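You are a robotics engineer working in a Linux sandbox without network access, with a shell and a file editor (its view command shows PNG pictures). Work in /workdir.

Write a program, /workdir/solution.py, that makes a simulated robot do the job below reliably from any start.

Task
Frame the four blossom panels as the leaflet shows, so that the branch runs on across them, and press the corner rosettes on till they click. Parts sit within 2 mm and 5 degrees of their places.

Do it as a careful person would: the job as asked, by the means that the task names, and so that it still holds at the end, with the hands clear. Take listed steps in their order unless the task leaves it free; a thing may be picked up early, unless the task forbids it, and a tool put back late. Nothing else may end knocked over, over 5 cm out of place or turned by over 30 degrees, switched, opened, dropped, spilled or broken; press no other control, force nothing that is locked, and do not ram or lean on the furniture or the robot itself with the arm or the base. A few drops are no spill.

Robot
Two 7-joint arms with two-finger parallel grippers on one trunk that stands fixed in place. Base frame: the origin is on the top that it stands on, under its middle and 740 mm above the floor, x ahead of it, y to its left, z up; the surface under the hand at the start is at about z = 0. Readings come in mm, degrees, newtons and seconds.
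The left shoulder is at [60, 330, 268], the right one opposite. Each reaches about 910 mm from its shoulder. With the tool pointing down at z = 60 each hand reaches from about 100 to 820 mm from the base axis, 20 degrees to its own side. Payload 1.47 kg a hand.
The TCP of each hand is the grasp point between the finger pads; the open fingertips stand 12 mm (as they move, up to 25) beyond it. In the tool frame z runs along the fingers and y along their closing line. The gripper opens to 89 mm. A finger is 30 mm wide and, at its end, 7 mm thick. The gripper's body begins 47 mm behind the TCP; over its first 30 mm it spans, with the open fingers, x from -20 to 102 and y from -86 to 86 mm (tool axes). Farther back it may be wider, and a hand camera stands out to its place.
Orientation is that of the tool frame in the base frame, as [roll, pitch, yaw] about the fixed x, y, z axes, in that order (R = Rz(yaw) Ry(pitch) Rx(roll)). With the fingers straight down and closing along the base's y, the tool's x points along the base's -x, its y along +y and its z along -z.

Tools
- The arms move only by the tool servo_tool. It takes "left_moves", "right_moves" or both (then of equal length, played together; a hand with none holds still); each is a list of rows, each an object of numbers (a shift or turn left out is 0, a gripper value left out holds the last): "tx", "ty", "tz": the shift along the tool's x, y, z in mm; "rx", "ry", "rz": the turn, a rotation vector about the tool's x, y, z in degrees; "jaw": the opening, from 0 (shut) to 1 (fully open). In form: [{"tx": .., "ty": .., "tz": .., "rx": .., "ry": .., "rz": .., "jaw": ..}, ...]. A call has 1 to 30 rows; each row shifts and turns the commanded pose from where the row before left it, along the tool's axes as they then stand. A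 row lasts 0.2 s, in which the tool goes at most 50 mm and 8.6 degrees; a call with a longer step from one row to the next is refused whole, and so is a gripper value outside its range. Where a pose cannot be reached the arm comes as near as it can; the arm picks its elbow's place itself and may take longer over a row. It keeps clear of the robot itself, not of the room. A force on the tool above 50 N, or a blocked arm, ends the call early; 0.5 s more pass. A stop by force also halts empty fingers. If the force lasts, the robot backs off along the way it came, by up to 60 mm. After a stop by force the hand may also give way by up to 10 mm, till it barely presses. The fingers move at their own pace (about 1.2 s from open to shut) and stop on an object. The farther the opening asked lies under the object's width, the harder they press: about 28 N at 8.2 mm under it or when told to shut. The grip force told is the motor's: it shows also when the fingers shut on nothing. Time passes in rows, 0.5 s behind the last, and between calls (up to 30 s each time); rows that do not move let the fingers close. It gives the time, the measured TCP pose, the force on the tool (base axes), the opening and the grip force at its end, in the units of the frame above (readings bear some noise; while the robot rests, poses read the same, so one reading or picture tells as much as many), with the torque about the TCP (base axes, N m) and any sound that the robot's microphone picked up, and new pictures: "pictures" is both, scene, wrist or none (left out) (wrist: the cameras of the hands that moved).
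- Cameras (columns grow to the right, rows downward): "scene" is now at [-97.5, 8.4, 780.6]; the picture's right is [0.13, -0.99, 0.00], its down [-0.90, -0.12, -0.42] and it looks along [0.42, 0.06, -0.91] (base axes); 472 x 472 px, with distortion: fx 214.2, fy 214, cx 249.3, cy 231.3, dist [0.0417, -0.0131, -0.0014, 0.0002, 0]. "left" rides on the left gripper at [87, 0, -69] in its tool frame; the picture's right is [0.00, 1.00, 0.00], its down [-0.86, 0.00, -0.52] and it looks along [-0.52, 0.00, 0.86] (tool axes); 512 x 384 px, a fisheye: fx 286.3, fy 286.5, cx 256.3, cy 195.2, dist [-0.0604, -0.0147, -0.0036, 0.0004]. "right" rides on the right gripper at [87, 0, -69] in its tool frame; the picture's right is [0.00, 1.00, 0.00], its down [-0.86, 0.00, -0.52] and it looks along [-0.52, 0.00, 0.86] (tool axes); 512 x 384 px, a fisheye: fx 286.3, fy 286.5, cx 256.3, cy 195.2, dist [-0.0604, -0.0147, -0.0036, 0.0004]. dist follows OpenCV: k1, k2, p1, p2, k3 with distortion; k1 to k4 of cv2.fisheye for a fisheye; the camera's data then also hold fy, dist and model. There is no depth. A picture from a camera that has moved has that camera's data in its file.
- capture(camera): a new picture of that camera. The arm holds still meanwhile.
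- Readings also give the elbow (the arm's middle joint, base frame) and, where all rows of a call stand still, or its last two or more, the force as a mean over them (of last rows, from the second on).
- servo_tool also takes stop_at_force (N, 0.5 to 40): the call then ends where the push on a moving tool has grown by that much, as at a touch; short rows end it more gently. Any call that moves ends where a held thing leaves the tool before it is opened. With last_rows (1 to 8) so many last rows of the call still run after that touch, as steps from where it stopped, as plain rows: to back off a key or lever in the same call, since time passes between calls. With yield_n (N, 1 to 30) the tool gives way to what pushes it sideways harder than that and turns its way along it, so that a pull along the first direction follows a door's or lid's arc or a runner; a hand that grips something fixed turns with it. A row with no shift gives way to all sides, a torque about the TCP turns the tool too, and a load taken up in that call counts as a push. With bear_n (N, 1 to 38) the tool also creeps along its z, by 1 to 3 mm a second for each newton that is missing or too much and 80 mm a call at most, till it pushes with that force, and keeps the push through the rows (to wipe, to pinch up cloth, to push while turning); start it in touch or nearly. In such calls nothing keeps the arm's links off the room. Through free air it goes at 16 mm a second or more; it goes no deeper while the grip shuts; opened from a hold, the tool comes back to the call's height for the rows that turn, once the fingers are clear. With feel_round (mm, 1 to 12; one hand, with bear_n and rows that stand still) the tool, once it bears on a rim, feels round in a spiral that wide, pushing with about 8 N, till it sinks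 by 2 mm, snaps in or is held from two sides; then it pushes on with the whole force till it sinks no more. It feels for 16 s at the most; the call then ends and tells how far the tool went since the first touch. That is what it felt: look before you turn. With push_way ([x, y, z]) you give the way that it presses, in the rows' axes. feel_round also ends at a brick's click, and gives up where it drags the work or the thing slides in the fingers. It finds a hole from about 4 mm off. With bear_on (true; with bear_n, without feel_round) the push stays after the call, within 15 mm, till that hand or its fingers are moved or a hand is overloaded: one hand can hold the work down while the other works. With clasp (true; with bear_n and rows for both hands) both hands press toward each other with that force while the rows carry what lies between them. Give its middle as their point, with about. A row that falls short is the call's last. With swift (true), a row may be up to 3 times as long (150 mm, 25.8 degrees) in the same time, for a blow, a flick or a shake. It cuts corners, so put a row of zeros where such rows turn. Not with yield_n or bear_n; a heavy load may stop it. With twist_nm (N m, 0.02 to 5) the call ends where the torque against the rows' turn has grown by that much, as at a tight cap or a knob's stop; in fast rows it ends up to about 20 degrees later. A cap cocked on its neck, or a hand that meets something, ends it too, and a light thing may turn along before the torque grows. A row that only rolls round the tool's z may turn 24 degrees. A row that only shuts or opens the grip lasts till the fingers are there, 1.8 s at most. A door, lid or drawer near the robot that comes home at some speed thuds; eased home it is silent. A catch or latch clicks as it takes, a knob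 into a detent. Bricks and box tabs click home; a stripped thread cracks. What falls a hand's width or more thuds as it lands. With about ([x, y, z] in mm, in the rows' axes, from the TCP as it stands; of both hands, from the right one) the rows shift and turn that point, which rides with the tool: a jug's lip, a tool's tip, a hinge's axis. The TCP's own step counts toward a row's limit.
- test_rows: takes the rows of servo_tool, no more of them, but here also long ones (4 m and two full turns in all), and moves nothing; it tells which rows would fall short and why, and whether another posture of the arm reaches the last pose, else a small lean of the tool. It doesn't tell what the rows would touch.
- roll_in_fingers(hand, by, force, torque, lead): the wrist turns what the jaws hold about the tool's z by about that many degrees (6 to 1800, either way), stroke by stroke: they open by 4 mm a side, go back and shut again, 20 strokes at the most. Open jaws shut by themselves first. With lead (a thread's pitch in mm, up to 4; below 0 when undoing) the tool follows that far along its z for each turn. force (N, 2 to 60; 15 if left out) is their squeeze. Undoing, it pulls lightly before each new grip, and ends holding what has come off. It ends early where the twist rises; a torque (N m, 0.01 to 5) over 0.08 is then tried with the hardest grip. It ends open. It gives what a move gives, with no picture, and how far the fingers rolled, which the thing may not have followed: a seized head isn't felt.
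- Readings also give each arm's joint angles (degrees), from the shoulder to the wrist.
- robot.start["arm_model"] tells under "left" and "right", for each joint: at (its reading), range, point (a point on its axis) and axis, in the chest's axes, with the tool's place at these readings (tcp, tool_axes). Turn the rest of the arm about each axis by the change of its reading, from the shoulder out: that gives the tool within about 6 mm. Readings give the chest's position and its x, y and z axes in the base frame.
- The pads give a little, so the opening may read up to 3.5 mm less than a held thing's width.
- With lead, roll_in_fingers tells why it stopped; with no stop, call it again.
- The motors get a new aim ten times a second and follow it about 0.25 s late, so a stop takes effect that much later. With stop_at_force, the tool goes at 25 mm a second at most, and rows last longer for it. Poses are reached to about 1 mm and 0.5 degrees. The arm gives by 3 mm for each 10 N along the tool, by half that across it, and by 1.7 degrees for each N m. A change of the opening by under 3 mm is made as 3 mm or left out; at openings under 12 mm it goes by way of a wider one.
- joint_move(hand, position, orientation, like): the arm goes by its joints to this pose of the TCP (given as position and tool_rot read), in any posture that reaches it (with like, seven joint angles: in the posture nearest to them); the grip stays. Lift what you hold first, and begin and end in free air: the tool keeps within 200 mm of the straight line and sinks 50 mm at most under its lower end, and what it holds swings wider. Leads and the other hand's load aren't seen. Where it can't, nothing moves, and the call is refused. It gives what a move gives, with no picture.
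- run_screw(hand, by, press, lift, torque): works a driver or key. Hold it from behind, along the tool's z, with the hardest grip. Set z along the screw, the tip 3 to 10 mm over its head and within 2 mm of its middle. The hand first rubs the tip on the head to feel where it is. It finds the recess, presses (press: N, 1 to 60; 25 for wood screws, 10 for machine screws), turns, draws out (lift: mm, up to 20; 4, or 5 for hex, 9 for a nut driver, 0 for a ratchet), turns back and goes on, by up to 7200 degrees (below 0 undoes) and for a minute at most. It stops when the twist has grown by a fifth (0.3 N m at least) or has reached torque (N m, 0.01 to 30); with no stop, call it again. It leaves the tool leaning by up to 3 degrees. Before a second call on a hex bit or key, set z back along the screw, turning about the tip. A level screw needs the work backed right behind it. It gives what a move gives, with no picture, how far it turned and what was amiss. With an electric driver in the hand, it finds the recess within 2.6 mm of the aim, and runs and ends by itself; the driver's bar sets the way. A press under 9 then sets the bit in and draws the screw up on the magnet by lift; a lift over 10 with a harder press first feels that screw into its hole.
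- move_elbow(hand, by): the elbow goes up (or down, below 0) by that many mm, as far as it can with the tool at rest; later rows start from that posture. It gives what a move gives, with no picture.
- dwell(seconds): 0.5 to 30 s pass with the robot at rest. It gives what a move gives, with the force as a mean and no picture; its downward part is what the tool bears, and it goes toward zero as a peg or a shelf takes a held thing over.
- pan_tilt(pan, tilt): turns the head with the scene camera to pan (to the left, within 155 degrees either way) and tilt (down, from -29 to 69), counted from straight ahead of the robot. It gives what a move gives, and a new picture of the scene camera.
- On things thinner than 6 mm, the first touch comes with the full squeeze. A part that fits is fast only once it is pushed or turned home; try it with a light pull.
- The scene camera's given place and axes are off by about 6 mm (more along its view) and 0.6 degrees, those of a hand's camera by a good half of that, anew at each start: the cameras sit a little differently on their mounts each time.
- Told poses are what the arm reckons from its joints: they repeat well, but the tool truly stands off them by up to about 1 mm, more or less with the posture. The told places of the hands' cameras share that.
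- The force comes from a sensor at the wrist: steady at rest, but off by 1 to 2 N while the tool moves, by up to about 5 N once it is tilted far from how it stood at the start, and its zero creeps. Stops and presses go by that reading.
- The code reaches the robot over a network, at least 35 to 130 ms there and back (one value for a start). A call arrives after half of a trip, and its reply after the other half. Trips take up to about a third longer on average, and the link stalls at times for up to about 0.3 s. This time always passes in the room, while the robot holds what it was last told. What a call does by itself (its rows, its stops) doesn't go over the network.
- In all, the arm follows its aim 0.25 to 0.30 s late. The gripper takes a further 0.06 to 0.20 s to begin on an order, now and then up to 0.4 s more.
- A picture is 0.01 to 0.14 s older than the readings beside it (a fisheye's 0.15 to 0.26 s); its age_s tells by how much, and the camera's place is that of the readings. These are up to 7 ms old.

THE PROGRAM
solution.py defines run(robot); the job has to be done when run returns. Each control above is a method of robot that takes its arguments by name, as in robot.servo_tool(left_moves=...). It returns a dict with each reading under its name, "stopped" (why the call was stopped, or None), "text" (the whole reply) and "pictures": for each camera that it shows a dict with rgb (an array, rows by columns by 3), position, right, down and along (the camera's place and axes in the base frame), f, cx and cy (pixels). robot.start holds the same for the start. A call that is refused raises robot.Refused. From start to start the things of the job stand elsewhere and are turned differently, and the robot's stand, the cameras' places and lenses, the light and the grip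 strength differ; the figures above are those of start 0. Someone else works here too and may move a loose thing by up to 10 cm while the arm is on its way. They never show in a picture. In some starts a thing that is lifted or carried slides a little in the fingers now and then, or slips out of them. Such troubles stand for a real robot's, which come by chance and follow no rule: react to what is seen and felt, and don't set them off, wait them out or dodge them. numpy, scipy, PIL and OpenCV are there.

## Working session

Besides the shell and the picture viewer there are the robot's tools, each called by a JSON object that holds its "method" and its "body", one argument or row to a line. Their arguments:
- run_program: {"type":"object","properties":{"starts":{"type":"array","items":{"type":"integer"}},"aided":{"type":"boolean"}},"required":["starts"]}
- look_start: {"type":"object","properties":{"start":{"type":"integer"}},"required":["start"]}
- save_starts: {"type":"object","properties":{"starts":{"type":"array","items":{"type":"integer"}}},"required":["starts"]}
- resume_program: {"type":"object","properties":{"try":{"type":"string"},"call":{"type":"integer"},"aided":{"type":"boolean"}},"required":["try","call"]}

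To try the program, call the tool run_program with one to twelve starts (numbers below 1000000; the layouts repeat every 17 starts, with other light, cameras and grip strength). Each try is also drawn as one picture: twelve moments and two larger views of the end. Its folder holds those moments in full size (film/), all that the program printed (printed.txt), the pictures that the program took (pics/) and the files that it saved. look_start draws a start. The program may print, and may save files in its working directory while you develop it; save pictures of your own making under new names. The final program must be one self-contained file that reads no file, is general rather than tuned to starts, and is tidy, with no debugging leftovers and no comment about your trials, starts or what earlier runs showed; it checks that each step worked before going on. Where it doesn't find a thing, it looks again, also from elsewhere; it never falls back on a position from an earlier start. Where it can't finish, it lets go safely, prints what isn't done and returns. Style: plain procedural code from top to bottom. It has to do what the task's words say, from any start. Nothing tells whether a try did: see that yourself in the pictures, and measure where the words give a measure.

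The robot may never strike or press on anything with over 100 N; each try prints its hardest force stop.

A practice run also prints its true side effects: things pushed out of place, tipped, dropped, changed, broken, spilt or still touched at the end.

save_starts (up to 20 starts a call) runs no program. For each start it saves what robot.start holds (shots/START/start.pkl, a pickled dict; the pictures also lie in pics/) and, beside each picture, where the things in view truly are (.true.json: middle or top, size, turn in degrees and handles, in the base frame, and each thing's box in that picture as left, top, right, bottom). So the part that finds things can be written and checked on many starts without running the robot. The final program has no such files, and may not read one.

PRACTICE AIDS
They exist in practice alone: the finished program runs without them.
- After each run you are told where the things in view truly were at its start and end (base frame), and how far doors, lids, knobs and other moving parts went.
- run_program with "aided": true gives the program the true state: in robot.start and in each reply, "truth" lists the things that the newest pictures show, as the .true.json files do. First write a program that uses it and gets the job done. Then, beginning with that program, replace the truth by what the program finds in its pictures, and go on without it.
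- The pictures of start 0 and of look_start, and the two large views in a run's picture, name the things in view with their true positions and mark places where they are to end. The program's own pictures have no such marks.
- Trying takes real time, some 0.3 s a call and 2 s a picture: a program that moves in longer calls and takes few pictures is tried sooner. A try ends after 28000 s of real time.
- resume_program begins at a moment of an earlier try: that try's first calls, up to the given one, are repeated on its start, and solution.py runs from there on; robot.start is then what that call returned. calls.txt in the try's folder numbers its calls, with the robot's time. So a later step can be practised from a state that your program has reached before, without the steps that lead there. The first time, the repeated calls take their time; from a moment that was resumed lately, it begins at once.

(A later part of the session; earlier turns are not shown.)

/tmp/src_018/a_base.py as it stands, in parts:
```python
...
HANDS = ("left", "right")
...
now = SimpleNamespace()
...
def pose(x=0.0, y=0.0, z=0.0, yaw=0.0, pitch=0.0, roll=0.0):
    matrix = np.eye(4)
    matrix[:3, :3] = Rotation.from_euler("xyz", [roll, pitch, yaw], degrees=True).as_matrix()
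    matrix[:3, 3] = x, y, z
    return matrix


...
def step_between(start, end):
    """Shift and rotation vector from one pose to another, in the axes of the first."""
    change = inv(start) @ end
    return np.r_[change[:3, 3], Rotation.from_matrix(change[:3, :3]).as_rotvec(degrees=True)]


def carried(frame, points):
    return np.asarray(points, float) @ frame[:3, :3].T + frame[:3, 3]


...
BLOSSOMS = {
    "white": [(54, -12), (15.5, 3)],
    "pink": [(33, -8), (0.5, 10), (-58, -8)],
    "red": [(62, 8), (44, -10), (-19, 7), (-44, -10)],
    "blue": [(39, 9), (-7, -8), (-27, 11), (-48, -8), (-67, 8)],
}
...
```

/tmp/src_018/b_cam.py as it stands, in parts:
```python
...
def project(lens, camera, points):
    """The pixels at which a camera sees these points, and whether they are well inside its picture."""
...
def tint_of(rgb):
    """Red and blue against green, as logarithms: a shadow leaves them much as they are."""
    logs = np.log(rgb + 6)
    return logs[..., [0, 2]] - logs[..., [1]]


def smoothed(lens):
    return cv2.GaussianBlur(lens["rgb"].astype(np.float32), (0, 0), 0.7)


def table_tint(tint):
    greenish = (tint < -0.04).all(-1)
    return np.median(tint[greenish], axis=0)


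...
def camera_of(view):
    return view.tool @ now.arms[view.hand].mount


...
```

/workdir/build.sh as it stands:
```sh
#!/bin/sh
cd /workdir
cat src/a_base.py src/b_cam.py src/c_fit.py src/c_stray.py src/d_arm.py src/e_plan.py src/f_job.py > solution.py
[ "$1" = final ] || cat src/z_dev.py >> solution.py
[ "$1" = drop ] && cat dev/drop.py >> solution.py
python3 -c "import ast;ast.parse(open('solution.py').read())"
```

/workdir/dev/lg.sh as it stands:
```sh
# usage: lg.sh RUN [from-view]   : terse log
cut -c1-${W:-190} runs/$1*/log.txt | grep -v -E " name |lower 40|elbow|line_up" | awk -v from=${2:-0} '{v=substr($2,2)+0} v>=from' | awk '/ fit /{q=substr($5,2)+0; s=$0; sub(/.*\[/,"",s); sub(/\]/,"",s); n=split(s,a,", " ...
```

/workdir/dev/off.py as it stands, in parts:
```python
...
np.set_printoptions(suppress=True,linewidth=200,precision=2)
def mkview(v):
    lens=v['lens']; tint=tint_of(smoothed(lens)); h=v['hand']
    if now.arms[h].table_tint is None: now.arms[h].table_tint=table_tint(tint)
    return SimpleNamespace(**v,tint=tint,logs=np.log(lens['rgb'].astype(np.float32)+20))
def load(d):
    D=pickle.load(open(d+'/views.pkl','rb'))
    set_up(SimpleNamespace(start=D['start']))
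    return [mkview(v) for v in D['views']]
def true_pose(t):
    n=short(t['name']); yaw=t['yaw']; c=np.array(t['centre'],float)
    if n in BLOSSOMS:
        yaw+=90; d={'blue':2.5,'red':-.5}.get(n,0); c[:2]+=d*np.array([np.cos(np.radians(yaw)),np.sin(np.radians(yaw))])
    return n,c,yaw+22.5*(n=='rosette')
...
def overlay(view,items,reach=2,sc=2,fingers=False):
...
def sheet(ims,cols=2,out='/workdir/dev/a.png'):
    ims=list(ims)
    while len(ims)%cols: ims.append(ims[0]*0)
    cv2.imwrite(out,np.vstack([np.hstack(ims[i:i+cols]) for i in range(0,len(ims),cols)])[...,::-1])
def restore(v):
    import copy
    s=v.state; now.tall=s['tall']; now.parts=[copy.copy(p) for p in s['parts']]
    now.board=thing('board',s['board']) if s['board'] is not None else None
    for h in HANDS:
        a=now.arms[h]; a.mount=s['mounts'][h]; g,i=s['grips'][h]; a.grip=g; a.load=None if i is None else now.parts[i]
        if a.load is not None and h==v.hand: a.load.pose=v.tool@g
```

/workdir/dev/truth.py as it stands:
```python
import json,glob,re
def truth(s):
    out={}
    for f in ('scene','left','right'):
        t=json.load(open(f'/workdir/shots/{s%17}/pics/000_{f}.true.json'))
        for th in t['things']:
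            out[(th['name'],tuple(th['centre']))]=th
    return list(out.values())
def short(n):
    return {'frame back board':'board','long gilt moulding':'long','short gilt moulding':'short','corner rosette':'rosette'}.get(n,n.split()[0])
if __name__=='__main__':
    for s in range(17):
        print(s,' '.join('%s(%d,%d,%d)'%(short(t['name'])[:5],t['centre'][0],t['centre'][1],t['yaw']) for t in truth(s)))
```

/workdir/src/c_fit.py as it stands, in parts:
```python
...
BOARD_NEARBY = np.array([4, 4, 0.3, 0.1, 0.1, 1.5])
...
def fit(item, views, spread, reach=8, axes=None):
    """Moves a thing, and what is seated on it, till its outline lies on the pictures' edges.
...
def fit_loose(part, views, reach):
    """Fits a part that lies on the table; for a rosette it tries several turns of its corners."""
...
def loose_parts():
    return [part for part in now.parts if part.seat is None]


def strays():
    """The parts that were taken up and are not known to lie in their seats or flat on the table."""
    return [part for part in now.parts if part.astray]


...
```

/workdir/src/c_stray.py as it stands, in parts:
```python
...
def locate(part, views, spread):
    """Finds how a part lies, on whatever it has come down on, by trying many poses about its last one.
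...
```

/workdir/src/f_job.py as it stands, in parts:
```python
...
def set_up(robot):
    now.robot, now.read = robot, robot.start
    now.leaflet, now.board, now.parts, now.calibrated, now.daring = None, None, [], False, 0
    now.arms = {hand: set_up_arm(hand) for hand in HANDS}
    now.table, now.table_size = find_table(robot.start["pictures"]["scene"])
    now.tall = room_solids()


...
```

{"method": "run_program", "body": {
  "starts": [120,122,127],
  "aided": true
}}

```text
start 120: the program ran to its end; ended at 3723 s after 2532 calls; force stops 0; side effects: none; picture: runs/020_start120/film.png
truly, at the start (base frame, mm): frame back board middle [330.0, 150.0, 20.0], turned -90.0 degrees; white blossom panel middle [441.0, -141.0, 9.0], turned 83.0 degrees; pink blossom panel middle [237.0, -82.0, 9.0], turned -61.0 degrees; red blossom panel middle [435.0, -52.0, 9.0], turned 84.0 degrees; blue blossom panel middle [254.0, -214.0, 9.0], turned -94.0 degrees; long gilt moulding middle [302.0, 346.0, 10.0], turned 7.0 degrees; short gilt moulding middle [373.0, 597.0, 10.0], turned -12.0 degrees; long gilt moulding middle [247.0, 443.0, 10.0], turned -13.0 degrees; short gilt moulding middle [308.0, 531.0, 10.0], turned 2.0 degrees; corner rosette middle [572.0, -201.0, 8.0], turned 155.0 degrees; corner rosette middle [124.0, 34.0, 8.0], turned -116.0 degrees; corner rosette middle [219.0, -339.0, 8.0], turned 140.0 degrees; corner rosette middle [358.0, -278.0, 8.0], turned 89.0 degrees; leaflet middle [618.0, 207.0, 133.0], turned -91.0 degrees
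truly, at the end (base frame, mm): frame back board middle [329.0, 149.0, 20.0], turned -89.0 degrees; white blossom panel middle [328.0, 243.0, 18.0], turned -89.0 degrees; pink blossom panel middle [329.0, 180.0, 18.0], turned -89.0 degrees; red blossom panel middle [329.0, 118.0, 18.0], turned -89.0 degrees; blue blossom panel middle [327.0, 56.0, 18.0], turned -89.0 degrees; long gilt moulding middle [241.0, 148.0, 22.0], turned 91.0 degrees; short gilt moulding middle [328.0, 283.0, 22.0], turned 1.0 degrees; long gilt moulding middle [417.0, 150.0, 22.0], turned -89.0 degrees; short gilt moulding middle [330.0, 15.0, 22.0], turned -180.0 degrees; corner rosette middle [242.0, 15.0, 40.0], turned -179.0 degrees; corner rosette middle [416.0, 284.0, 40.0], turned -137.0 degrees; corner rosette middle [271.0, 266.0, 37.0], turned -127.0 degrees; corner rosette middle [418.0, 16.0, 40.0], turned 90.0 degrees
Trouble: DROPPED red
Trouble: the panel is not where it was
Trouble: the panel is not where it was
Trouble: DROPPED pink
Trouble: DROPPED white
Trouble: the fingers met something above the panel
Trouble: DROPPED long
Trouble: the fingers missed the long
Trouble: the fingers missed the long
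Trouble: the fingers missed the long
Trouble: the fingers missed the long
Trouble: DROPPED long
Trouble: DROPPED short
Trouble: DROPPED short
Trouble: the short does not sit in the fingers as it should
Trouble: DROPPED rosette
Trouble: the rosette does not sit in the fingers as it should
Trouble: DROPPED rosette
Trouble: the rosette is not where it was
Trouble: the rosette is not where it was
Trouble: the rosette is not where it was
Trouble: the rosette is not where it was
Trouble: the rosette is not where it was
Trouble: the rosette is not where it was
Trouble: the fingers missed the rosette
Trouble: DROPPED rosette
Trouble: the fingers missed the rosette
Trouble: the rosette is not on its peg
Not done: 1 of 4 rosette parts are not in place.
 3723 v368 END cpu 406 {'panel': 4, 'long': 2, 'short': 2, 'rosette': 3}

start 122: the program ran to its end; ended at 3069 s after 1960 calls; force stops 0; side effects: none; picture: runs/020_start122/film.png
truly, at the start (base frame, mm): frame back board middle [331.0, -13.0, 20.0], turned -14.0 degrees; white blossom panel middle [477.0, -487.0, 9.0], turned -111.0 degrees; pink blossom panel middle [250.0, -224.0, 9.0], turned -62.0 degrees; red blossom panel middle [425.0, -218.0, 9.0], turned 87.0 degrees; blue blossom panel middle [526.0, -329.0, 9.0], turned 129.0 degrees; long gilt moulding middle [341.0, 179.0, 10.0], turned -3.0 degrees; short gilt moulding middle [385.0, 464.0, 10.0], turned -17.0 degrees; long gilt moulding middle [297.0, 254.0, 10.0], turned 8.0 degrees; short gilt moulding middle [394.0, 349.0, 10.0], turned 8.0 degrees; corner rosette middle [282.0, -312.0, 8.0], turned -149.0 degrees; corner rosette middle [408.0, -291.0, 8.0], turned 89.0 degrees; corner rosette middle [600.0, -229.0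, 8.0], turned -73.0 degrees; corner rosette middle [349.0, -346.0, 8.0], turned -58.0 degrees; leaflet middle [663.0, 58.0, 133.0], turned -90.0 degrees
truly, at the end (base frame, mm): frame back board middle [331.0, -13.0, 20.0], turned -14.0 degrees; white blossom panel middle [241.0, 9.0, 18.0], turned -14.0 degrees; pink blossom panel middle [302.0, -6.0, 18.0], turned -14.0 degrees; red blossom panel middle [361.0, -20.0, 18.0], turned -14.0 degrees; blue blossom panel middle [421.0, -38.0, 18.0], turned -14.0 degrees; long gilt moulding middle [353.0, 72.0, 22.0], turned 166.0 degrees; short gilt moulding middle [462.0, -46.0, 22.0], turned -104.0 degrees; long gilt moulding middle [310.0, -99.0, 22.0], turned -14.0 degrees; short gilt moulding middle [198.0, 174.0, 12.0], turned -150.0 degrees; corner rosette middle [282.0, -312.0, 8.0], turned -149.0 degrees; corner rosette middle [408.0, -291.0, 8.0], turned 89.0 degrees; corner rosette middle [600.0, -229.0, 8.0], turned -73.0 degrees; corner rosette middle [349.0, -346.0, 8.0], turned -58.0 degrees
Trouble: DROPPED red
Trouble: DROPPED white
Trouble: DROPPED blue
Trouble: stopped in row 4 (right hand): the held thing left the tool; the commanded pose is now the measured one
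Trouble: DROPPED long
Trouble: the fingers missed the long
Trouble: the fingers missed the long
Trouble: stopped in row 1 (left hand): the held thing left the tool; the commanded pose is now the measured one
Trouble: stopped in row 1 (left hand): the held thing left the tool; the commanded pose is now the measured one
Trouble: the fingers missed the long
Trouble: stopped in row 3 (left hand): the held thing left the tool; the commanded pose is now the measured one
Trouble: DROPPED long
Trouble: the long is not where it was
Trouble: DROPPED short
Trouble: the short is not where it was
Trouble: the short is not where it was
Trouble: the short is not where it was
Trouble: the short is not where it was
Trouble: the short is not where it was
Trouble: the short is not where it was
Trouble: the short is not where it was
Trouble: the short is not where it was
Trouble: the short is not where it was
Trouble: the short is not where it was
Trouble: the short is not where it was
Trouble: the short is not where it was
Trouble: the short is not where it was
Trouble: the short is not where it was
Trouble: the short is not where it was
Trouble: the short is not where it was
Trouble: the short is not where it was
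Not done: 1 of 2 short parts are not in place.
Not done: 4 of 4 rosette parts are not in place.
 3069 v348 END cpu 296 {'panel': 4, 'long': 2, 'short': 1, 'rosette': 0}

start 127: the program ran to its end; ended at 4971 s after 3368 calls; force stops 0; side effects: none; picture: runs/020_start127/film.png
truly, at the start (base frame, mm): frame back board middle [338.0, -43.0, 20.0], turned -88.0 degrees; white blossom panel middle [513.0, -287.0, 9.0], turned 85.0 degrees; pink blossom panel middle [109.0, -14.0, 9.0], turned 158.0 degrees; red blossom panel middle [499.0, -426.0, 9.0], turned -105.0 degrees; blue blossom panel middle [301.0, -265.0, 9.0], turned 102.0 degrees; long gilt moulding middle [286.0, 207.0, 10.0], turned -1.0 degrees; short gilt moulding middle [352.0, 317.0, 10.0], turned 1.0 degrees; long gilt moulding middle [310.0, 260.0, 10.0], turned 179.0 degrees; short gilt moulding middle [325.0, 455.0, 10.0], turned 136.0 degrees; corner rosette middle [392.0, -383.0, 8.0], turned -94.0 degrees; corner rosette middle [189.0, -214.0, 8.0], turned 127.0 degrees; corner rosette middle [485.0, -172.0, 8.0], turned 25.0 degrees; corner rosette middle [233.0, -416.0, 8.0], turned 162.0 degrees; leaflet middle [621.0, 118.0, 133.0], turned -90.0 degrees
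truly, at the end (base frame, mm): frame back board middle [334.0, -48.0, 20.0], turned -88.0 degrees; white blossom panel middle [331.0, 44.0, 18.0], turned -88.0 degrees; pink blossom panel middle [333.0, -17.0, 18.0], turned -88.0 degrees; red blossom panel middle [335.0, -80.0, 18.0], turned -88.0 degrees; blue blossom panel middle [335.0, -141.0, 18.0], turned -88.0 degrees; long gilt moulding middle [246.0, -51.0, 22.0], turned -88.0 degrees; short gilt moulding middle [338.0, -182.0, 27.0], turned -178.0 degrees; long gilt moulding middle [422.0, -45.0, 22.0], turned -88.0 degrees; short gilt moulding middle [330.0, 85.0, 31.0], turned -178.0 degrees; corner rosette middle [243.0, 83.0, 49.0], turned 5.0 degrees; corner rosette middle [430.0, 173.0, 8.0], turned -35.0 degrees; corner rosette middle [499.0, -178.0, 8.0], turned 98.0 degrees; corner rosette middle [357.0, 171.0, 8.0], turned -157.0 degrees
Trouble: DROPPED blue
Trouble: stopped in row 4 (left hand): the held thing left the tool; the commanded pose is now the measured one
Trouble: DROPPED red
Trouble: the panel does not lie in its seat
Trouble: DROPPED pink
Trouble: the panel is not where it was
Trouble: DROPPED long
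Trouble: the fingers missed the long
Trouble: DROPPED long
Trouble: the fingers missed the long
Trouble: stopped in row 2 (right hand): the held thing left the tool; the commanded pose is now the measured one
Trouble: the long is not where it was
Trouble: the long is not where it was
Trouble: the long does not lie in its seat
Trouble: no long found that a hand can take
Trouble: DROPPED short
Trouble: DROPPED short
Trouble: the short will not go in
Trouble: DROPPED rosette
Trouble: the fingers missed the rosette
Trouble: the rosette does not sit in the fingers as it should
Trouble: the rosette will not go in
Trouble: DROPPED rosette
Trouble: the rosette will not go in
Trouble: the rosette will not go in
Trouble: the rosette will not go in
Trouble: the rosette will not go in
Trouble: the rosette will not go in
Trouble: the rosette will not go in
Trouble: the rosette will not go in
Trouble: the rosette will not go in
Not done: 3 of 4 rosette parts are not in place.
 4971 v668 END cpu 475 {'panel': 4, 'long': 2, 'short': 2, 'rosette': 1}
```

```bash
cd /workdir && cat > dev/lc.py <<'E'
# compare logged LOCATE results with truth (no re-run)
from off import *
import re,ast
for run in sys.argv[1:]:
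    d=glob.glob('runs/%s*'%run)[0]; D=pickle.load(open(d+'/views.pkl','rb'))['views']; prev=None
    for line in open(d+'/log.txt'):
        if 'TROUBLE' in line:
            t=line.split('TROUBLE')[1].strip()[-46:]
            if t!=prev: print('   T',line.split()[1],t)
            prev=t
        m=re.search(r'v(\d+) LOCATE (\w+) (\w+) (\[.*?\]) (\[.*?\]) (\[.*?\]) (\d+)$',line)
        if not m: continue
        prev=None
        last,name,n=int(m[1]),m[2],int(m[7]); views=D[last-n+1:last+1]; xyz,e=ast.literal_eval(m[5]),ast.literal_eval(m[6])
        parts=views[-1]['state']['parts']; known=[q for q in parts if not q.astray]
        T={tuple(t['centre']):t for v in views for t in v['read'].get('truth',[]) if short(t['name'])==name}
        T=[t for t in T.values() if all(norm(np.array(t['centre'][:2])-q.pose[:2,3])>7 or q.name!=name for q in known)]
        c=carried(pose(*xyz,e[2],e[1],e[0]),[0,0,{'rosette':7.5}.get(name,9.5)])
        s='v%d %s %s %s rp %s'%(last,name,m[3][0],m[4],np.round(e[:2]))
        if T:
            t=T[0]; _,tc,yaw=true_pose(t); per=45 if name=='rosette' else 180
            s+=' err %s yaw %.0f tilt %s z %s'%((c-tc).round(),(e[2]-yaw+per/2)%per-per/2,t['tilt'],t['foot_top_z'])
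        print(s)
E
./build.sh final; python3 dev/lc.py 020_start120 020_start122
```

```text
   T v17 DROPPED red
v23 red T [0.57, 0.89] rp [-0.  0.] err [0. 0. 1.] yaw -0 tilt 0 z [12.0, 31.0]
   T v31 the panel is not where it was
   T v60 DROPPED pink
v66 pink T [0.63, 0.94] rp [-19.  -0.] err [-1.  1. -0.] yaw 0 tilt 22 z [9.0, 43.0]
   T v75 DROPPED white
v81 white T [0.47, 0.8] rp [-0. -1.] err [1. 1. 2.] yaw 0 tilt 0 z [12.0, 31.0]
   T v81 the fingers met something above the panel
v87 white T [0.45, 0.79] rp [ 0. -1.] err [0. 0. 2.] yaw -0 tilt 0 z [12.0, 31.0]
   T v96 DROPPED long
v102 long T [0.9, 0.98] rp [ 4. -3.] err [-0.  2. -1.] yaw -0 tilt 99 z [-1.0, 41.0]
   T v102 the fingers missed the long
v108 long T [0.91, 0.95] rp [ 6. -3.] err [-2.  4. -1.] yaw 0 tilt 98 z [-1.0, 41.0]
   T v108 the fingers missed the long
v114 long T [0.89, 0.95] rp [ 6. -3.] err [ 1. -2. -2.] yaw 0 tilt 98 z [-1.0, 41.0]
   T v114 the fingers missed the long
v120 long T [0.89, 0.95] rp [ 9. -3.] err [ 0.  0. -0.] yaw 0 tilt 99 z [-1.0, 41.0]
   T v120 the fingers missed the long
v126 long T [0.99, 0.99] rp [ 7. -5.] err [-1. -1. -1.] yaw -0 tilt 33 z [0.0, 47.0]
   T v135 DROPPED long
v141 long T [1.0, 0.99] rp [18.  5.] err [-0. -0. -0.] yaw -0 tilt 14 z [0.0, 52.0]
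   T v150 DROPPED short
v156 short T [0.54, 0.99] rp [-2. -3.] err [-1.  1. -0.] yaw 0 tilt 3 z [23.0, 55.0]
   T v165 DROPPED short
v171 short T [0.29, 0.99] rp [-0. -2.] err [-2.  0.  0.] yaw 0 tilt 3 z [24.0, 53.0]
   T v172 short does not sit in the fingers as it should
v178 short T [0.28, 0.98] rp [ 0. -2.] err [ 0. -1.  1.] yaw 0 tilt 3 z [24.0, 53.0]
   T v188 DROPPED rosette
v194 rosette F [0.35, 0.68] rp [ 0. -0.] err [ 9. 97. 66.] yaw 20 tilt 90 z [-5.0, 30.0]
   T v216 sette does not sit in the fingers as it should
v222 rosette F [0.34, 0.66] rp [ 0. -0.] err [-2. -2. -4.] yaw -22 tilt 87 z [-5.0, 30.0]
   T v234 DROPPED rosette
v240 rosette T [0.35, 0.91] rp [-0.  2.] err [1. 0. 1.] yaw 10 tilt 10 z [24.0, 45.0]
   T v252 the rosette is not where it was
   T v329 the fingers missed the rosette
v335 rosette T [0.82, 0.89] rp [-0. 24.] err [-1.  2.  4.] yaw -19 tilt 159 z [-6.0, 21.0]
   T v340 DROPPED rosette
v346 rosette T [0.34, 0.88] rp [-0.  0.] err [ 1. -7.  2.] yaw 7 tilt 130 z [16.0, 47.0]
   T v346 the fingers missed the rosette
v352 rosette T [0.47, 0.91] rp [-0. -7.] err [1. 0. 4.] yaw -12 tilt 159 z [-6.0, 21.0]
   T v368 the rosette is not on its peg
   T v17 DROPPED red
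v23 red T [0.67, 0.93] rp [-1.  0.] err [0. 0. 2.] yaw 0 tilt 0 z [12.0, 31.0]
   T v38 DROPPED white
v44 white T [0.7, 0.94] rp [ 0. -0.] err [ 0. -1.  2.] yaw 0 tilt 0 z [12.0, 31.0]
   T v53 DROPPED blue
v59 blue T [0.54, 0.93] rp [-0.  0.] err [1. 1. 2.] yaw -0 tilt 0 z [12.0, 31.0]
   T v59 ol; the commanded pose is now the measured one
v65 blue T [0.55, 0.94] rp [-0.  0.] err [2. 0. 2.] yaw -0 tilt 0 z [12.0, 31.0]
   T v74 DROPPED long
v80 long T [0.77, 0.99] rp [-1.  0.] err [ 3.  0. -3.] yaw 0 tilt 37 z [24.0, 60.0]
   T v80 the fingers missed the long
v86 long T [0.54, 0.96] rp [ 2. -0.] err [ 3.  1. -1.] yaw 0 tilt 90 z [28.0, 52.0]
   T v86 the fingers missed the long
   T v86 ol; the commanded pose is now the measured one
v92 long T [0.64, 0.96] rp [-1.  1.] err [ 1.  2. -1.] yaw -0 tilt 89 z [24.0, 55.0]
   T v92 the fingers missed the long
v98 long T [1.06, 0.99] rp [ 2. -1.] err [-0. -1.  1.] yaw 0 tilt 7 z [7.0, 36.0]
   T v99 ol; the commanded pose is now the measured one
v105 long T [1.02, 1.0] rp [-1. -0.] err [ 0. -1.  0.] yaw -0 tilt 0 z [0.0, 20.0]
   T v123 DROPPED long
v129 long T [1.03, 0.99] rp [-0.  0.] err [1. 0. 0.] yaw 0 tilt 0 z [0.0, 20.0]
   T v140 the long is not where it was
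   T v158 DROPPED short
v164 short T [0.84, 0.95] rp [ -4. -17.] err [-1. -2. -4.] yaw 0 tilt 47 z [-7.0, 80.0]
   T v166 the short is not where it was
```

```bash
cd /workdir && python3 dev/lc.py 020_start127 | head -50; sh dev/lg.sh 020_start120 23 | grep -v -E "TEST|no travel" | cut -c1-200 | head -16;  sh dev/lg.sh 020_start120 81 | grep -v -E "TEST|no travel" | cut -c1-200 | head -5; sh dev/lg.sh 020_start122 139 | grep -v -E "TEST|no travel" | cut -c1-200 | head -7
```

```text
   T v17 DROPPED blue
v23 blue T [0.52, 0.89] rp [ 3. -0.] err [0. 0. 2.] yaw 0 tilt 0 z [12.0, 31.0]
   T v39 ol; the commanded pose is now the measured one
v45 pink T [0.64, 0.94] rp [ 1. -1.] err [-0.  1.  2.] yaw 0 tilt 0 z [0.0, 19.0]
   T v57 DROPPED red
v63 red T [0.72, 0.79] rp [-0. -0.] err [1. 1. 1.] yaw -0 tilt 173 z [8.0, 34.0]
   T v90 the panel does not lie in its seat
v96 red T [0.71, 0.79] rp [-0.  1.] err [-1.  1.  2.] yaw 0 tilt 180 z [9.0, 28.0]
   T v96 the panel does not lie in its seat
   T v111 DROPPED pink
v117 pink T [0.58, 0.94] rp [ 4. -6.] err [-0. -1.  2.] yaw -1 tilt 8 z [12.0, 48.0]
   T v119 the panel is not where it was
   T v137 DROPPED long
v143 long T [0.49, 0.96] rp [1. 1.] err [ 1. 16. -1.] yaw -1 tilt 90 z [28.0, 52.0]
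   T v143 the fingers missed the long
v149 long T [0.56, 0.99] rp [0. 0.] err [-0.  2.  0.] yaw -1 tilt 0 z [28.0, 48.0]
   T v158 DROPPED long
v164 long T [0.94, 0.98] rp [-4.  3.] err [ 3.  3. -6.] yaw 0 tilt 66 z [0.0, 50.0]
   T v164 the fingers missed the long
   T v164 ol; the commanded pose is now the measured one
v170 long T [0.99, 0.99] rp [-5.  4.] err [-2.  4.  2.] yaw 0 tilt 170 z [-2.0, 47.0]
   T v172 the long is not where it was
   T v199 the long does not lie in its seat
v205 long T [0.89, 0.99] rp [-0. -1.] err [-0.  5.  3.] yaw 0 tilt 180 z [12.0, 32.0]
   T v205 no long found that a hand can take
   T v217 DROPPED short
v223 short T [0.82, 0.99] rp [-1. 11.] err [1. 0. 0.] yaw 0 tilt 11 z [7.0, 64.0]
   T v242 DROPPED short
v248 short T [0.57, 0.99] rp [-0. -4.] err [-1.  1.  0.] yaw -1 tilt 3 z [27.0, 56.0]
   T v276 the short will not go in
   T v295 DROPPED rosette
v301 rosette T [0.84, 0.9] rp [-1. 24.] err [3. 0. 4.] yaw 13 tilt 159 z [-6.0, 21.0]
   T v301 the fingers missed the rosette
v307 rosette T [0.7, 0.87] rp [-0. 21.] err [ 2. -0.  5.] yaw -7 tilt 159 z [-6.0, 21.0]
   T v312 sette does not sit in the fingers as it should
   T v349 the rosette will not go in
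   T v369 DROPPED rosette
v375 rosette T [0.83, 0.89] rp [  0. -25.] err [ 2. -2.  4.] yaw 16 tilt 159 z [-6.0, 21.0]
   T v404 the rosette will not go in
  205 v23 LOCATE red True [0.57, 0.89] [343.7, 161.1, 13.0] [-0.2, 0.4, 13.8] 6
  205 v23 STRAY PLAN red (1.4, 'right', 'gap', 61, 'grasp', [-18.0, 0.0, 30.0], 'pick', [555.0, 61.0, 43.0, -48.0, 0.0, -0.0])
  240 v23   grip right
  251 v24   lower 27.0 True [459.2, -231.6, 30.4] F [-0.1, 0.1, 0.3] 
  253 v24 PLAN red [474.0, -240.0] ('direct', 1.0, 'right', 'gap', 61, 'shift', 18.0, 'pick', [410.0, 14.0, 30.0, -44.0, 0.0], 'put', [515.0, 61.0, 39.0, -61.0, 0.0])
  267 v25   grip right
  279 v28   lower 8.5 True [311.3, 119.0, 39.5] F [0.2, -0.1, 1.3] 
  280 v29   off_seat red [0.3, 1.1] [0.2, -0.0, 1.0, -0.0, -0.1, -0.2]
  283 v30   off_seat red [0.4, 2.0] [0.4, -0.3, 1.4, -0.1, -0.4, -0.1]
  283 v30 DONE red
  283 v30 PLAN pink [237.0, -83.0] ('direct', 0.4, 'right', 'gap', 61, 'shift', 18.0, 'pick', [288.0, 56.0, 30.0, -27.0, -0.0], 'put', [569.0, 64.0, 39.0, -64.0, -0.0])
  289 v31    fit pink q0.00 [0.0, -0.0, -0.0, 0.0, 0.0, -0.0]
  289 v31 TROUBLE the panel is not where it was
  344 v41 parts [('long', 301.0, 346.0, 0.0, 7), ('long', 246.0, 442.0, -0.0, -13), ('white', 440.0, -141.0, 1.0, 173), ('pink', 334.0, -72.0, -0.0, 28), ('blue', 256.0, -214.0, 1.0, -4), ('
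  344 v41 PLAN blue [256.0, -214.0] ('direct', 0.1, 'left', 'gap', 61, 'shift', 18.0, 'pick', [571.0, -72.0, 31.0, 68.0, -0.0], 'put', [371.0, -47.0, 39.0, 47.0, -0.0])
  372 v42    fit blue q0.40 [3.6, 0.6, -0.0, -0.0, 0.0, -0.1]
  728 v81 LOCATE white True [0.47, 0.8] [276.8, 237.9, 13.5] [-0.3, -0.7, -5.7] 6
  728 v81 STRAY PLAN white (4.5, 'left', 'gap', 54, 'grasp', [-29.0, 0.0, 32.0], 'pick', [207.0, -25.0, 46.0, 20.0, 11.0, -0.0])
  754 v81 TROUBLE the fingers met something above the panel
  809 v87 LOCATE white True [0.45, 0.79] [276.5, 238.2, 13.7] [0.1, -1.0, -6.3] 6
  809 v87 STRAY PLAN white (4.2, 'right', 'gap', 54, 'grasp', [-29.0, 0.0, 32.0], 'pick', [601.0, 72.0, 46.0, -78.0, 11.0, 0.0])
 1474 v139 parts [('long', 374.0, 121.0, 0.0, -16), ('short', 386.0, 463.0, -0.0, -18), ('short', 395.0, 349.0, 1.0, 8), ('rosette', 408.0, -291.0, 0.0, -83), ('rosette', 601.0, -228.0, -0.0
 1474 v139 PLAN long [374.0, 121.0] ('direct', 0.6, 'right', 'gap', 39, 'shift', 64.0, 'pick', [574.0, 49.0, 36.0, -65.0, -0.0], 'put', [525.0, 48.0, 49.0, -61.0, 0.0])
 1497 v140    fit long q0.00 [-0.3, 5.8, 0.0, -0.0, -0.0, 2.7]
 1497 v140 TROUBLE the long is not where it was
 1556 v150 parts [('long', 384.0, 181.0, 0.0, -23), ('short', 385.0, 464.0, 1.0, -18), ('short', 394.0, 350.0, 1.0, 9), ('rosette', 407.0, -292.0, 0.0, -97), ('rosette', 601.0, -229.0, 0.0, 
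 1556 v150 PLAN long [384.0, 181.0] ('direct', 1.0, 'left', 'gap', 39, 'shift', 80.0, 'pick', [436.0, -24.0, 36.0, 2.0, 0.0], 'put', [462.0, -37.0, 49.0, 23.0, 0.0])
 1585 v151   grip left
```

```bash
cd /workdir && cat > dev/t.py <<'E'
from off import *
ims=[]
for run,i,name in (('020_start120',42,'blue'),('020_start127',119,None)):
    V=load('runs/'+run); v=V[i]; restore(v)
    p=min([p for p in loose_parts() if p.kind=='panel'],key=lambda p:norm(p.pose[:2,3]-v.tool[:2,3]))
    g=p.pose; ims.append(overlay(v,[p],sc=1.5)); q=fit_loose(p,[v],10); print(p.name,q,step_between(g,p.pose)); ims.append(overlay(v,[p],sc=1.5))
    print([t for t in v.read['truth'] if p.name in t['name']], p.pose[:3,3])
sheet(ims)
E
python3 dev/t.py
```

```text
bash:  5924 Killed                     python3 dev/t.py
```

View /workdir/dev/a.png

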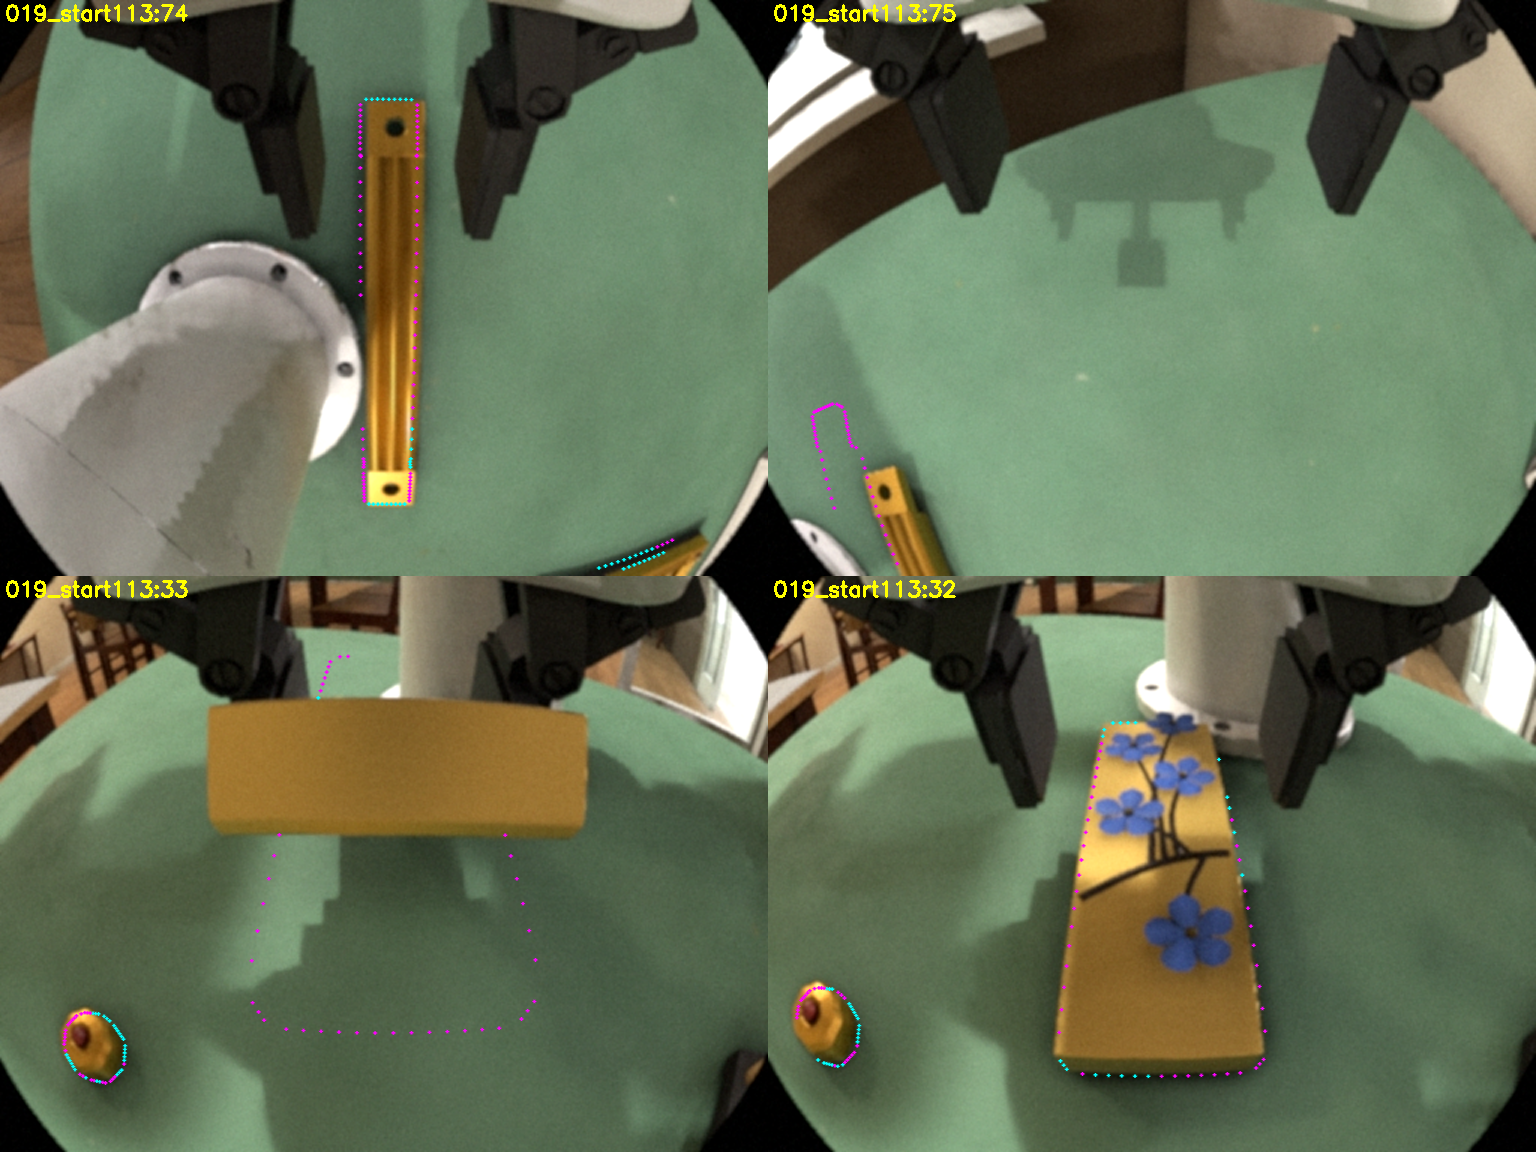

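```bash
cd /workdir && python3 - <<'E'
s=open('dev/off.py').read()
a=s.index('def mkview'); b=s.index('def load')
s=s[:a]+'''class View(SimpleNamespace):
    def __getattr__(s,n):
        if n!='tint': raise AttributeError(n)
        s.tint=tint_of(smoothed(s.lens)); return s.tint
def mkview(v):
    v=View(**v)
    if now.arms[v.hand].table_tint is None: now.arms[v.hand].table_tint=table_tint(v.tint)
    return v
'''+s[b:]
open('dev/off.py','w').write(s)
E
rm dev/a.png; python3 dev/t.py
```

```text
blue 0.4 [ 3.56  0.63 -0.03 -0.    0.02 -0.08]
[{'name': 'blue blossom panel', 'centre': [254.0, -214.0, 9.0], 'size': [46.0, 145.0, 19.0], 'yaw': -94.0, 'tilt': 0, 'foot_top_z': [0.0, 19.0]}] [ 259.48 -213.85    0.72]
pink 0.0 [2.61 0.13 0.37 0.01 0.03 0.83]
[{'name': 'pink blossom panel', 'centre': [192.0, -4.0, 9.0], 'size': [46.0, 140.0, 19.0], 'yaw': 0.0, 'tilt': 0, 'foot_top_z': [0.0, 19.0]}] [183.3   -3.59   0.37]
```

View /workdir/dev/a.png

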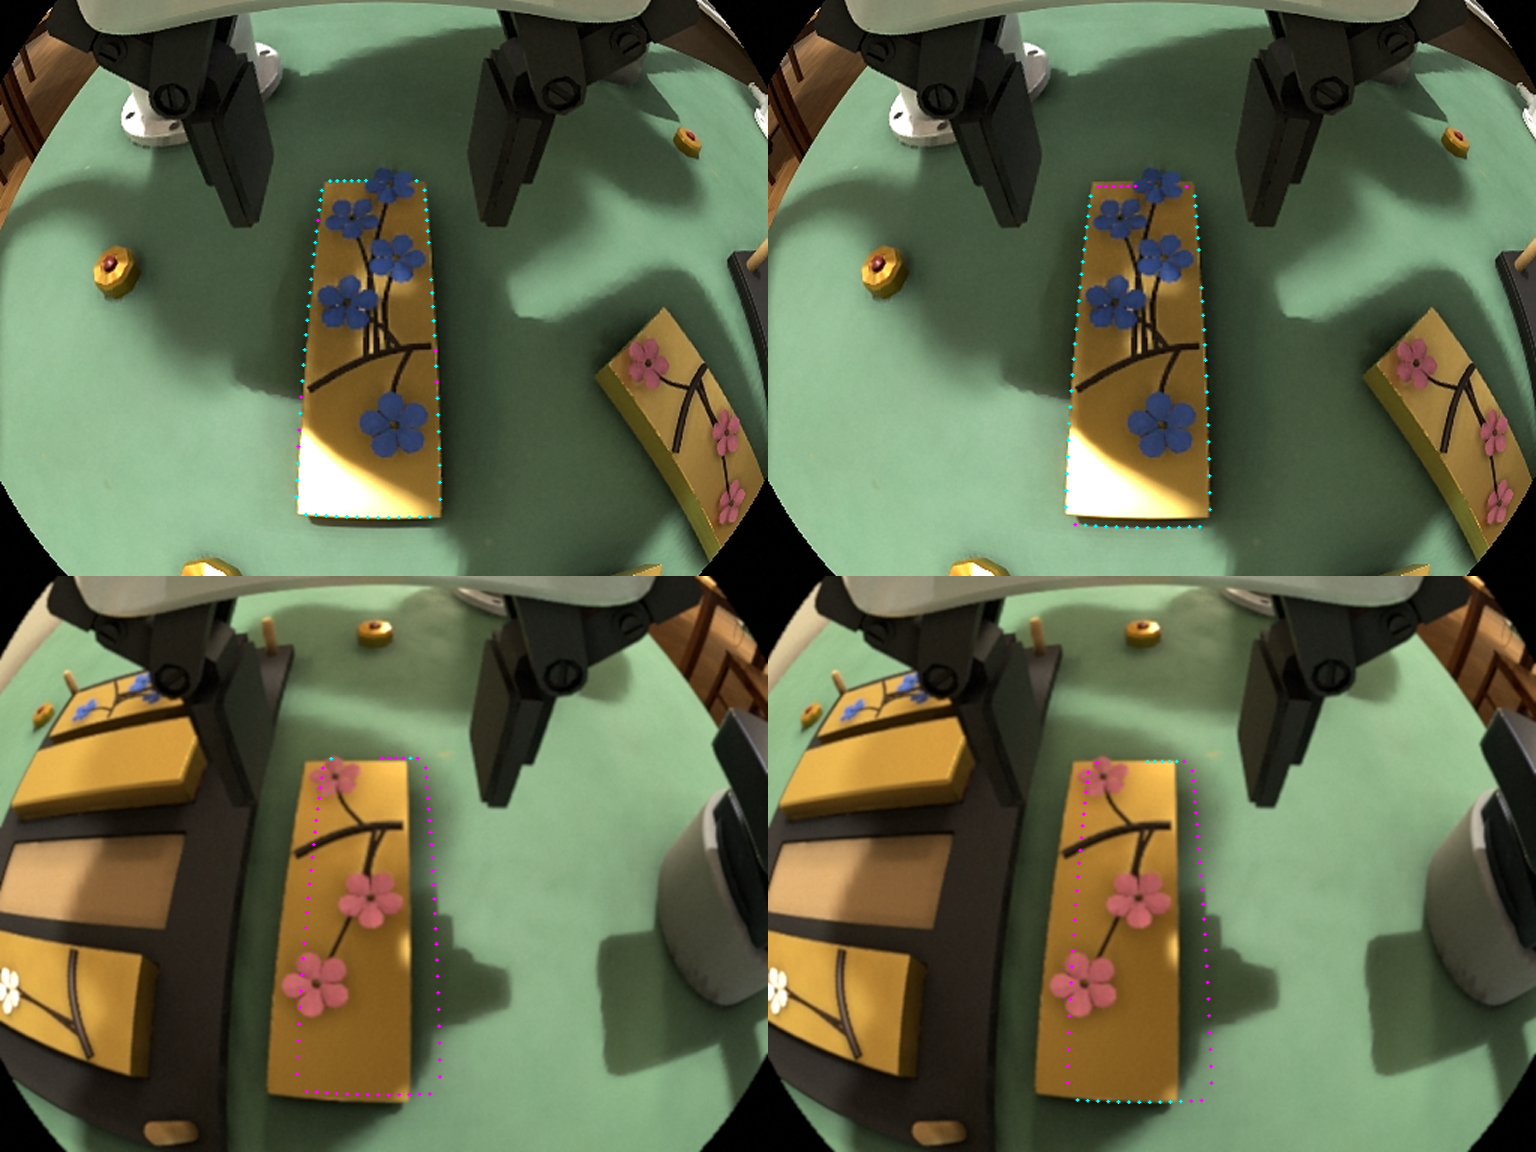

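```bash
cd /workdir && cat > dev/mkcases.py <<'E'
# extracts the locate cases of runs into dev/cases/*.pkl
from off import *
import re,os
os.makedirs('dev/cases',exist_ok=True)
for run in sys.argv[1:]:
    d=glob.glob('runs/%s*'%run)[0]; D=pickle.load(open(d+'/views.pkl','rb'))
    for line in open(d+'/log.txt'):
        m=re.search(r'v(\d+) LOCATE (\w+) (\w+) .* (\d+)$',line)
        if m:
            last,n=int(m[1]),int(m[4]); tints={}
            for v in D['views'][:12]:
                if v['hand'] not in tints: tints[v['hand']]=table_tint(tint_of(smoothed(v['lens'])))
            pickle.dump(dict(start=D['start'],views=D['views'][last-n+1:last+1],tints=tints),open('dev/cases/%s_%s_%s_%03d.pkl'%(m[2] if m[2] not in BLOSSOMS else 'panel',run[:3],run[-3:],last),'wb'))
E
python3 dev/mkcases.py 019_start113 019_start116 019_start117 020_start120 020_start122 020_start127; ls dev/cases | wc -l
cat > dev/loc.py <<'E'
# usage: loc.py GLOB : re-runs locate on saved cases and compares with the truth
from off import *
def case(f):
    D=pickle.load(open(f,'rb')); set_up(SimpleNamespace(start=D['start']))
    for h in HANDS: now.arms[h].table_tint=D['tints'][h]
    views=[mkview(v) for v in D['views']]; restore(views[-1]); p=strays()[0]
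    fit(now.board,views,BOARD_NEARBY,12); known=[q for q in now.parts if q is not p]
    T={tuple(t['centre']):t for v in views for t in v.read.get('truth',[]) if short(t['name'])==p.name}
    T=[t for t in T.values() if all(norm(np.array(t['centre'][:2])-q.pose[:2,3])>7 or q.name!=p.name for q in known)]
    return p,views,min(T,key=lambda t:norm(np.array(t['centre'][:2])-p.pose[:2,3])) if T else None
if __name__=='__main__':
  for f in sorted(f for g in sys.argv[1:] for f in glob.glob('dev/cases/%s*'%g)):
    p,views,t=case(f); g=p.pose; t0=time.time(); ok=locate(p,views,55); c=carried(p.pose,[0,0,{'rosette':7.5,'panel':9.3}.get(p.kind,10)])
    tilt=np.degrees(np.arccos(p.pose[2,2]))
    s='%s %s %s %.0fs'%(f[10:-4],'ok' if ok else 'NO',now.debug,time.time()-t0)
    if t: s+=' err %s tilt %.0f true %s z0 %.0f %s'%((c-t['centre']).round(),tilt,t['tilt'],t['foot_top_z'][0],'<<<' if abs(tilt-t['tilt'])>45 else '')
    print(s,flush=True)
E
cat > dev/t.py <<'E'
from loc import *
rows=[]
for f in sorted(glob.glob('dev/cases/rosette*'))[1:]:
    p,views,t=case(f); row=[]
    for v in (views*2)[:6]:
        u,ok=project(v.lens,camera_of(v),np.array(t['centre'],float))
        im=cv2.getRectSubPix(v.lens['rgb'],(64,64),tuple(map(float,np.clip(u,-100,600)))); row.append(cv2.resize(im,None,fx=1.7,fy=1.7,interpolation=cv2.INTER_CUBIC))
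    row=np.hstack(row).copy(); cv2.putText(row,'%s %d'%(f[-11:-4],t['tilt']),(2,12),0,.45,(255,255,255),1); rows.append(row)
sheet(rows,2)
E
python3 dev/t.py
```

```text
51
```

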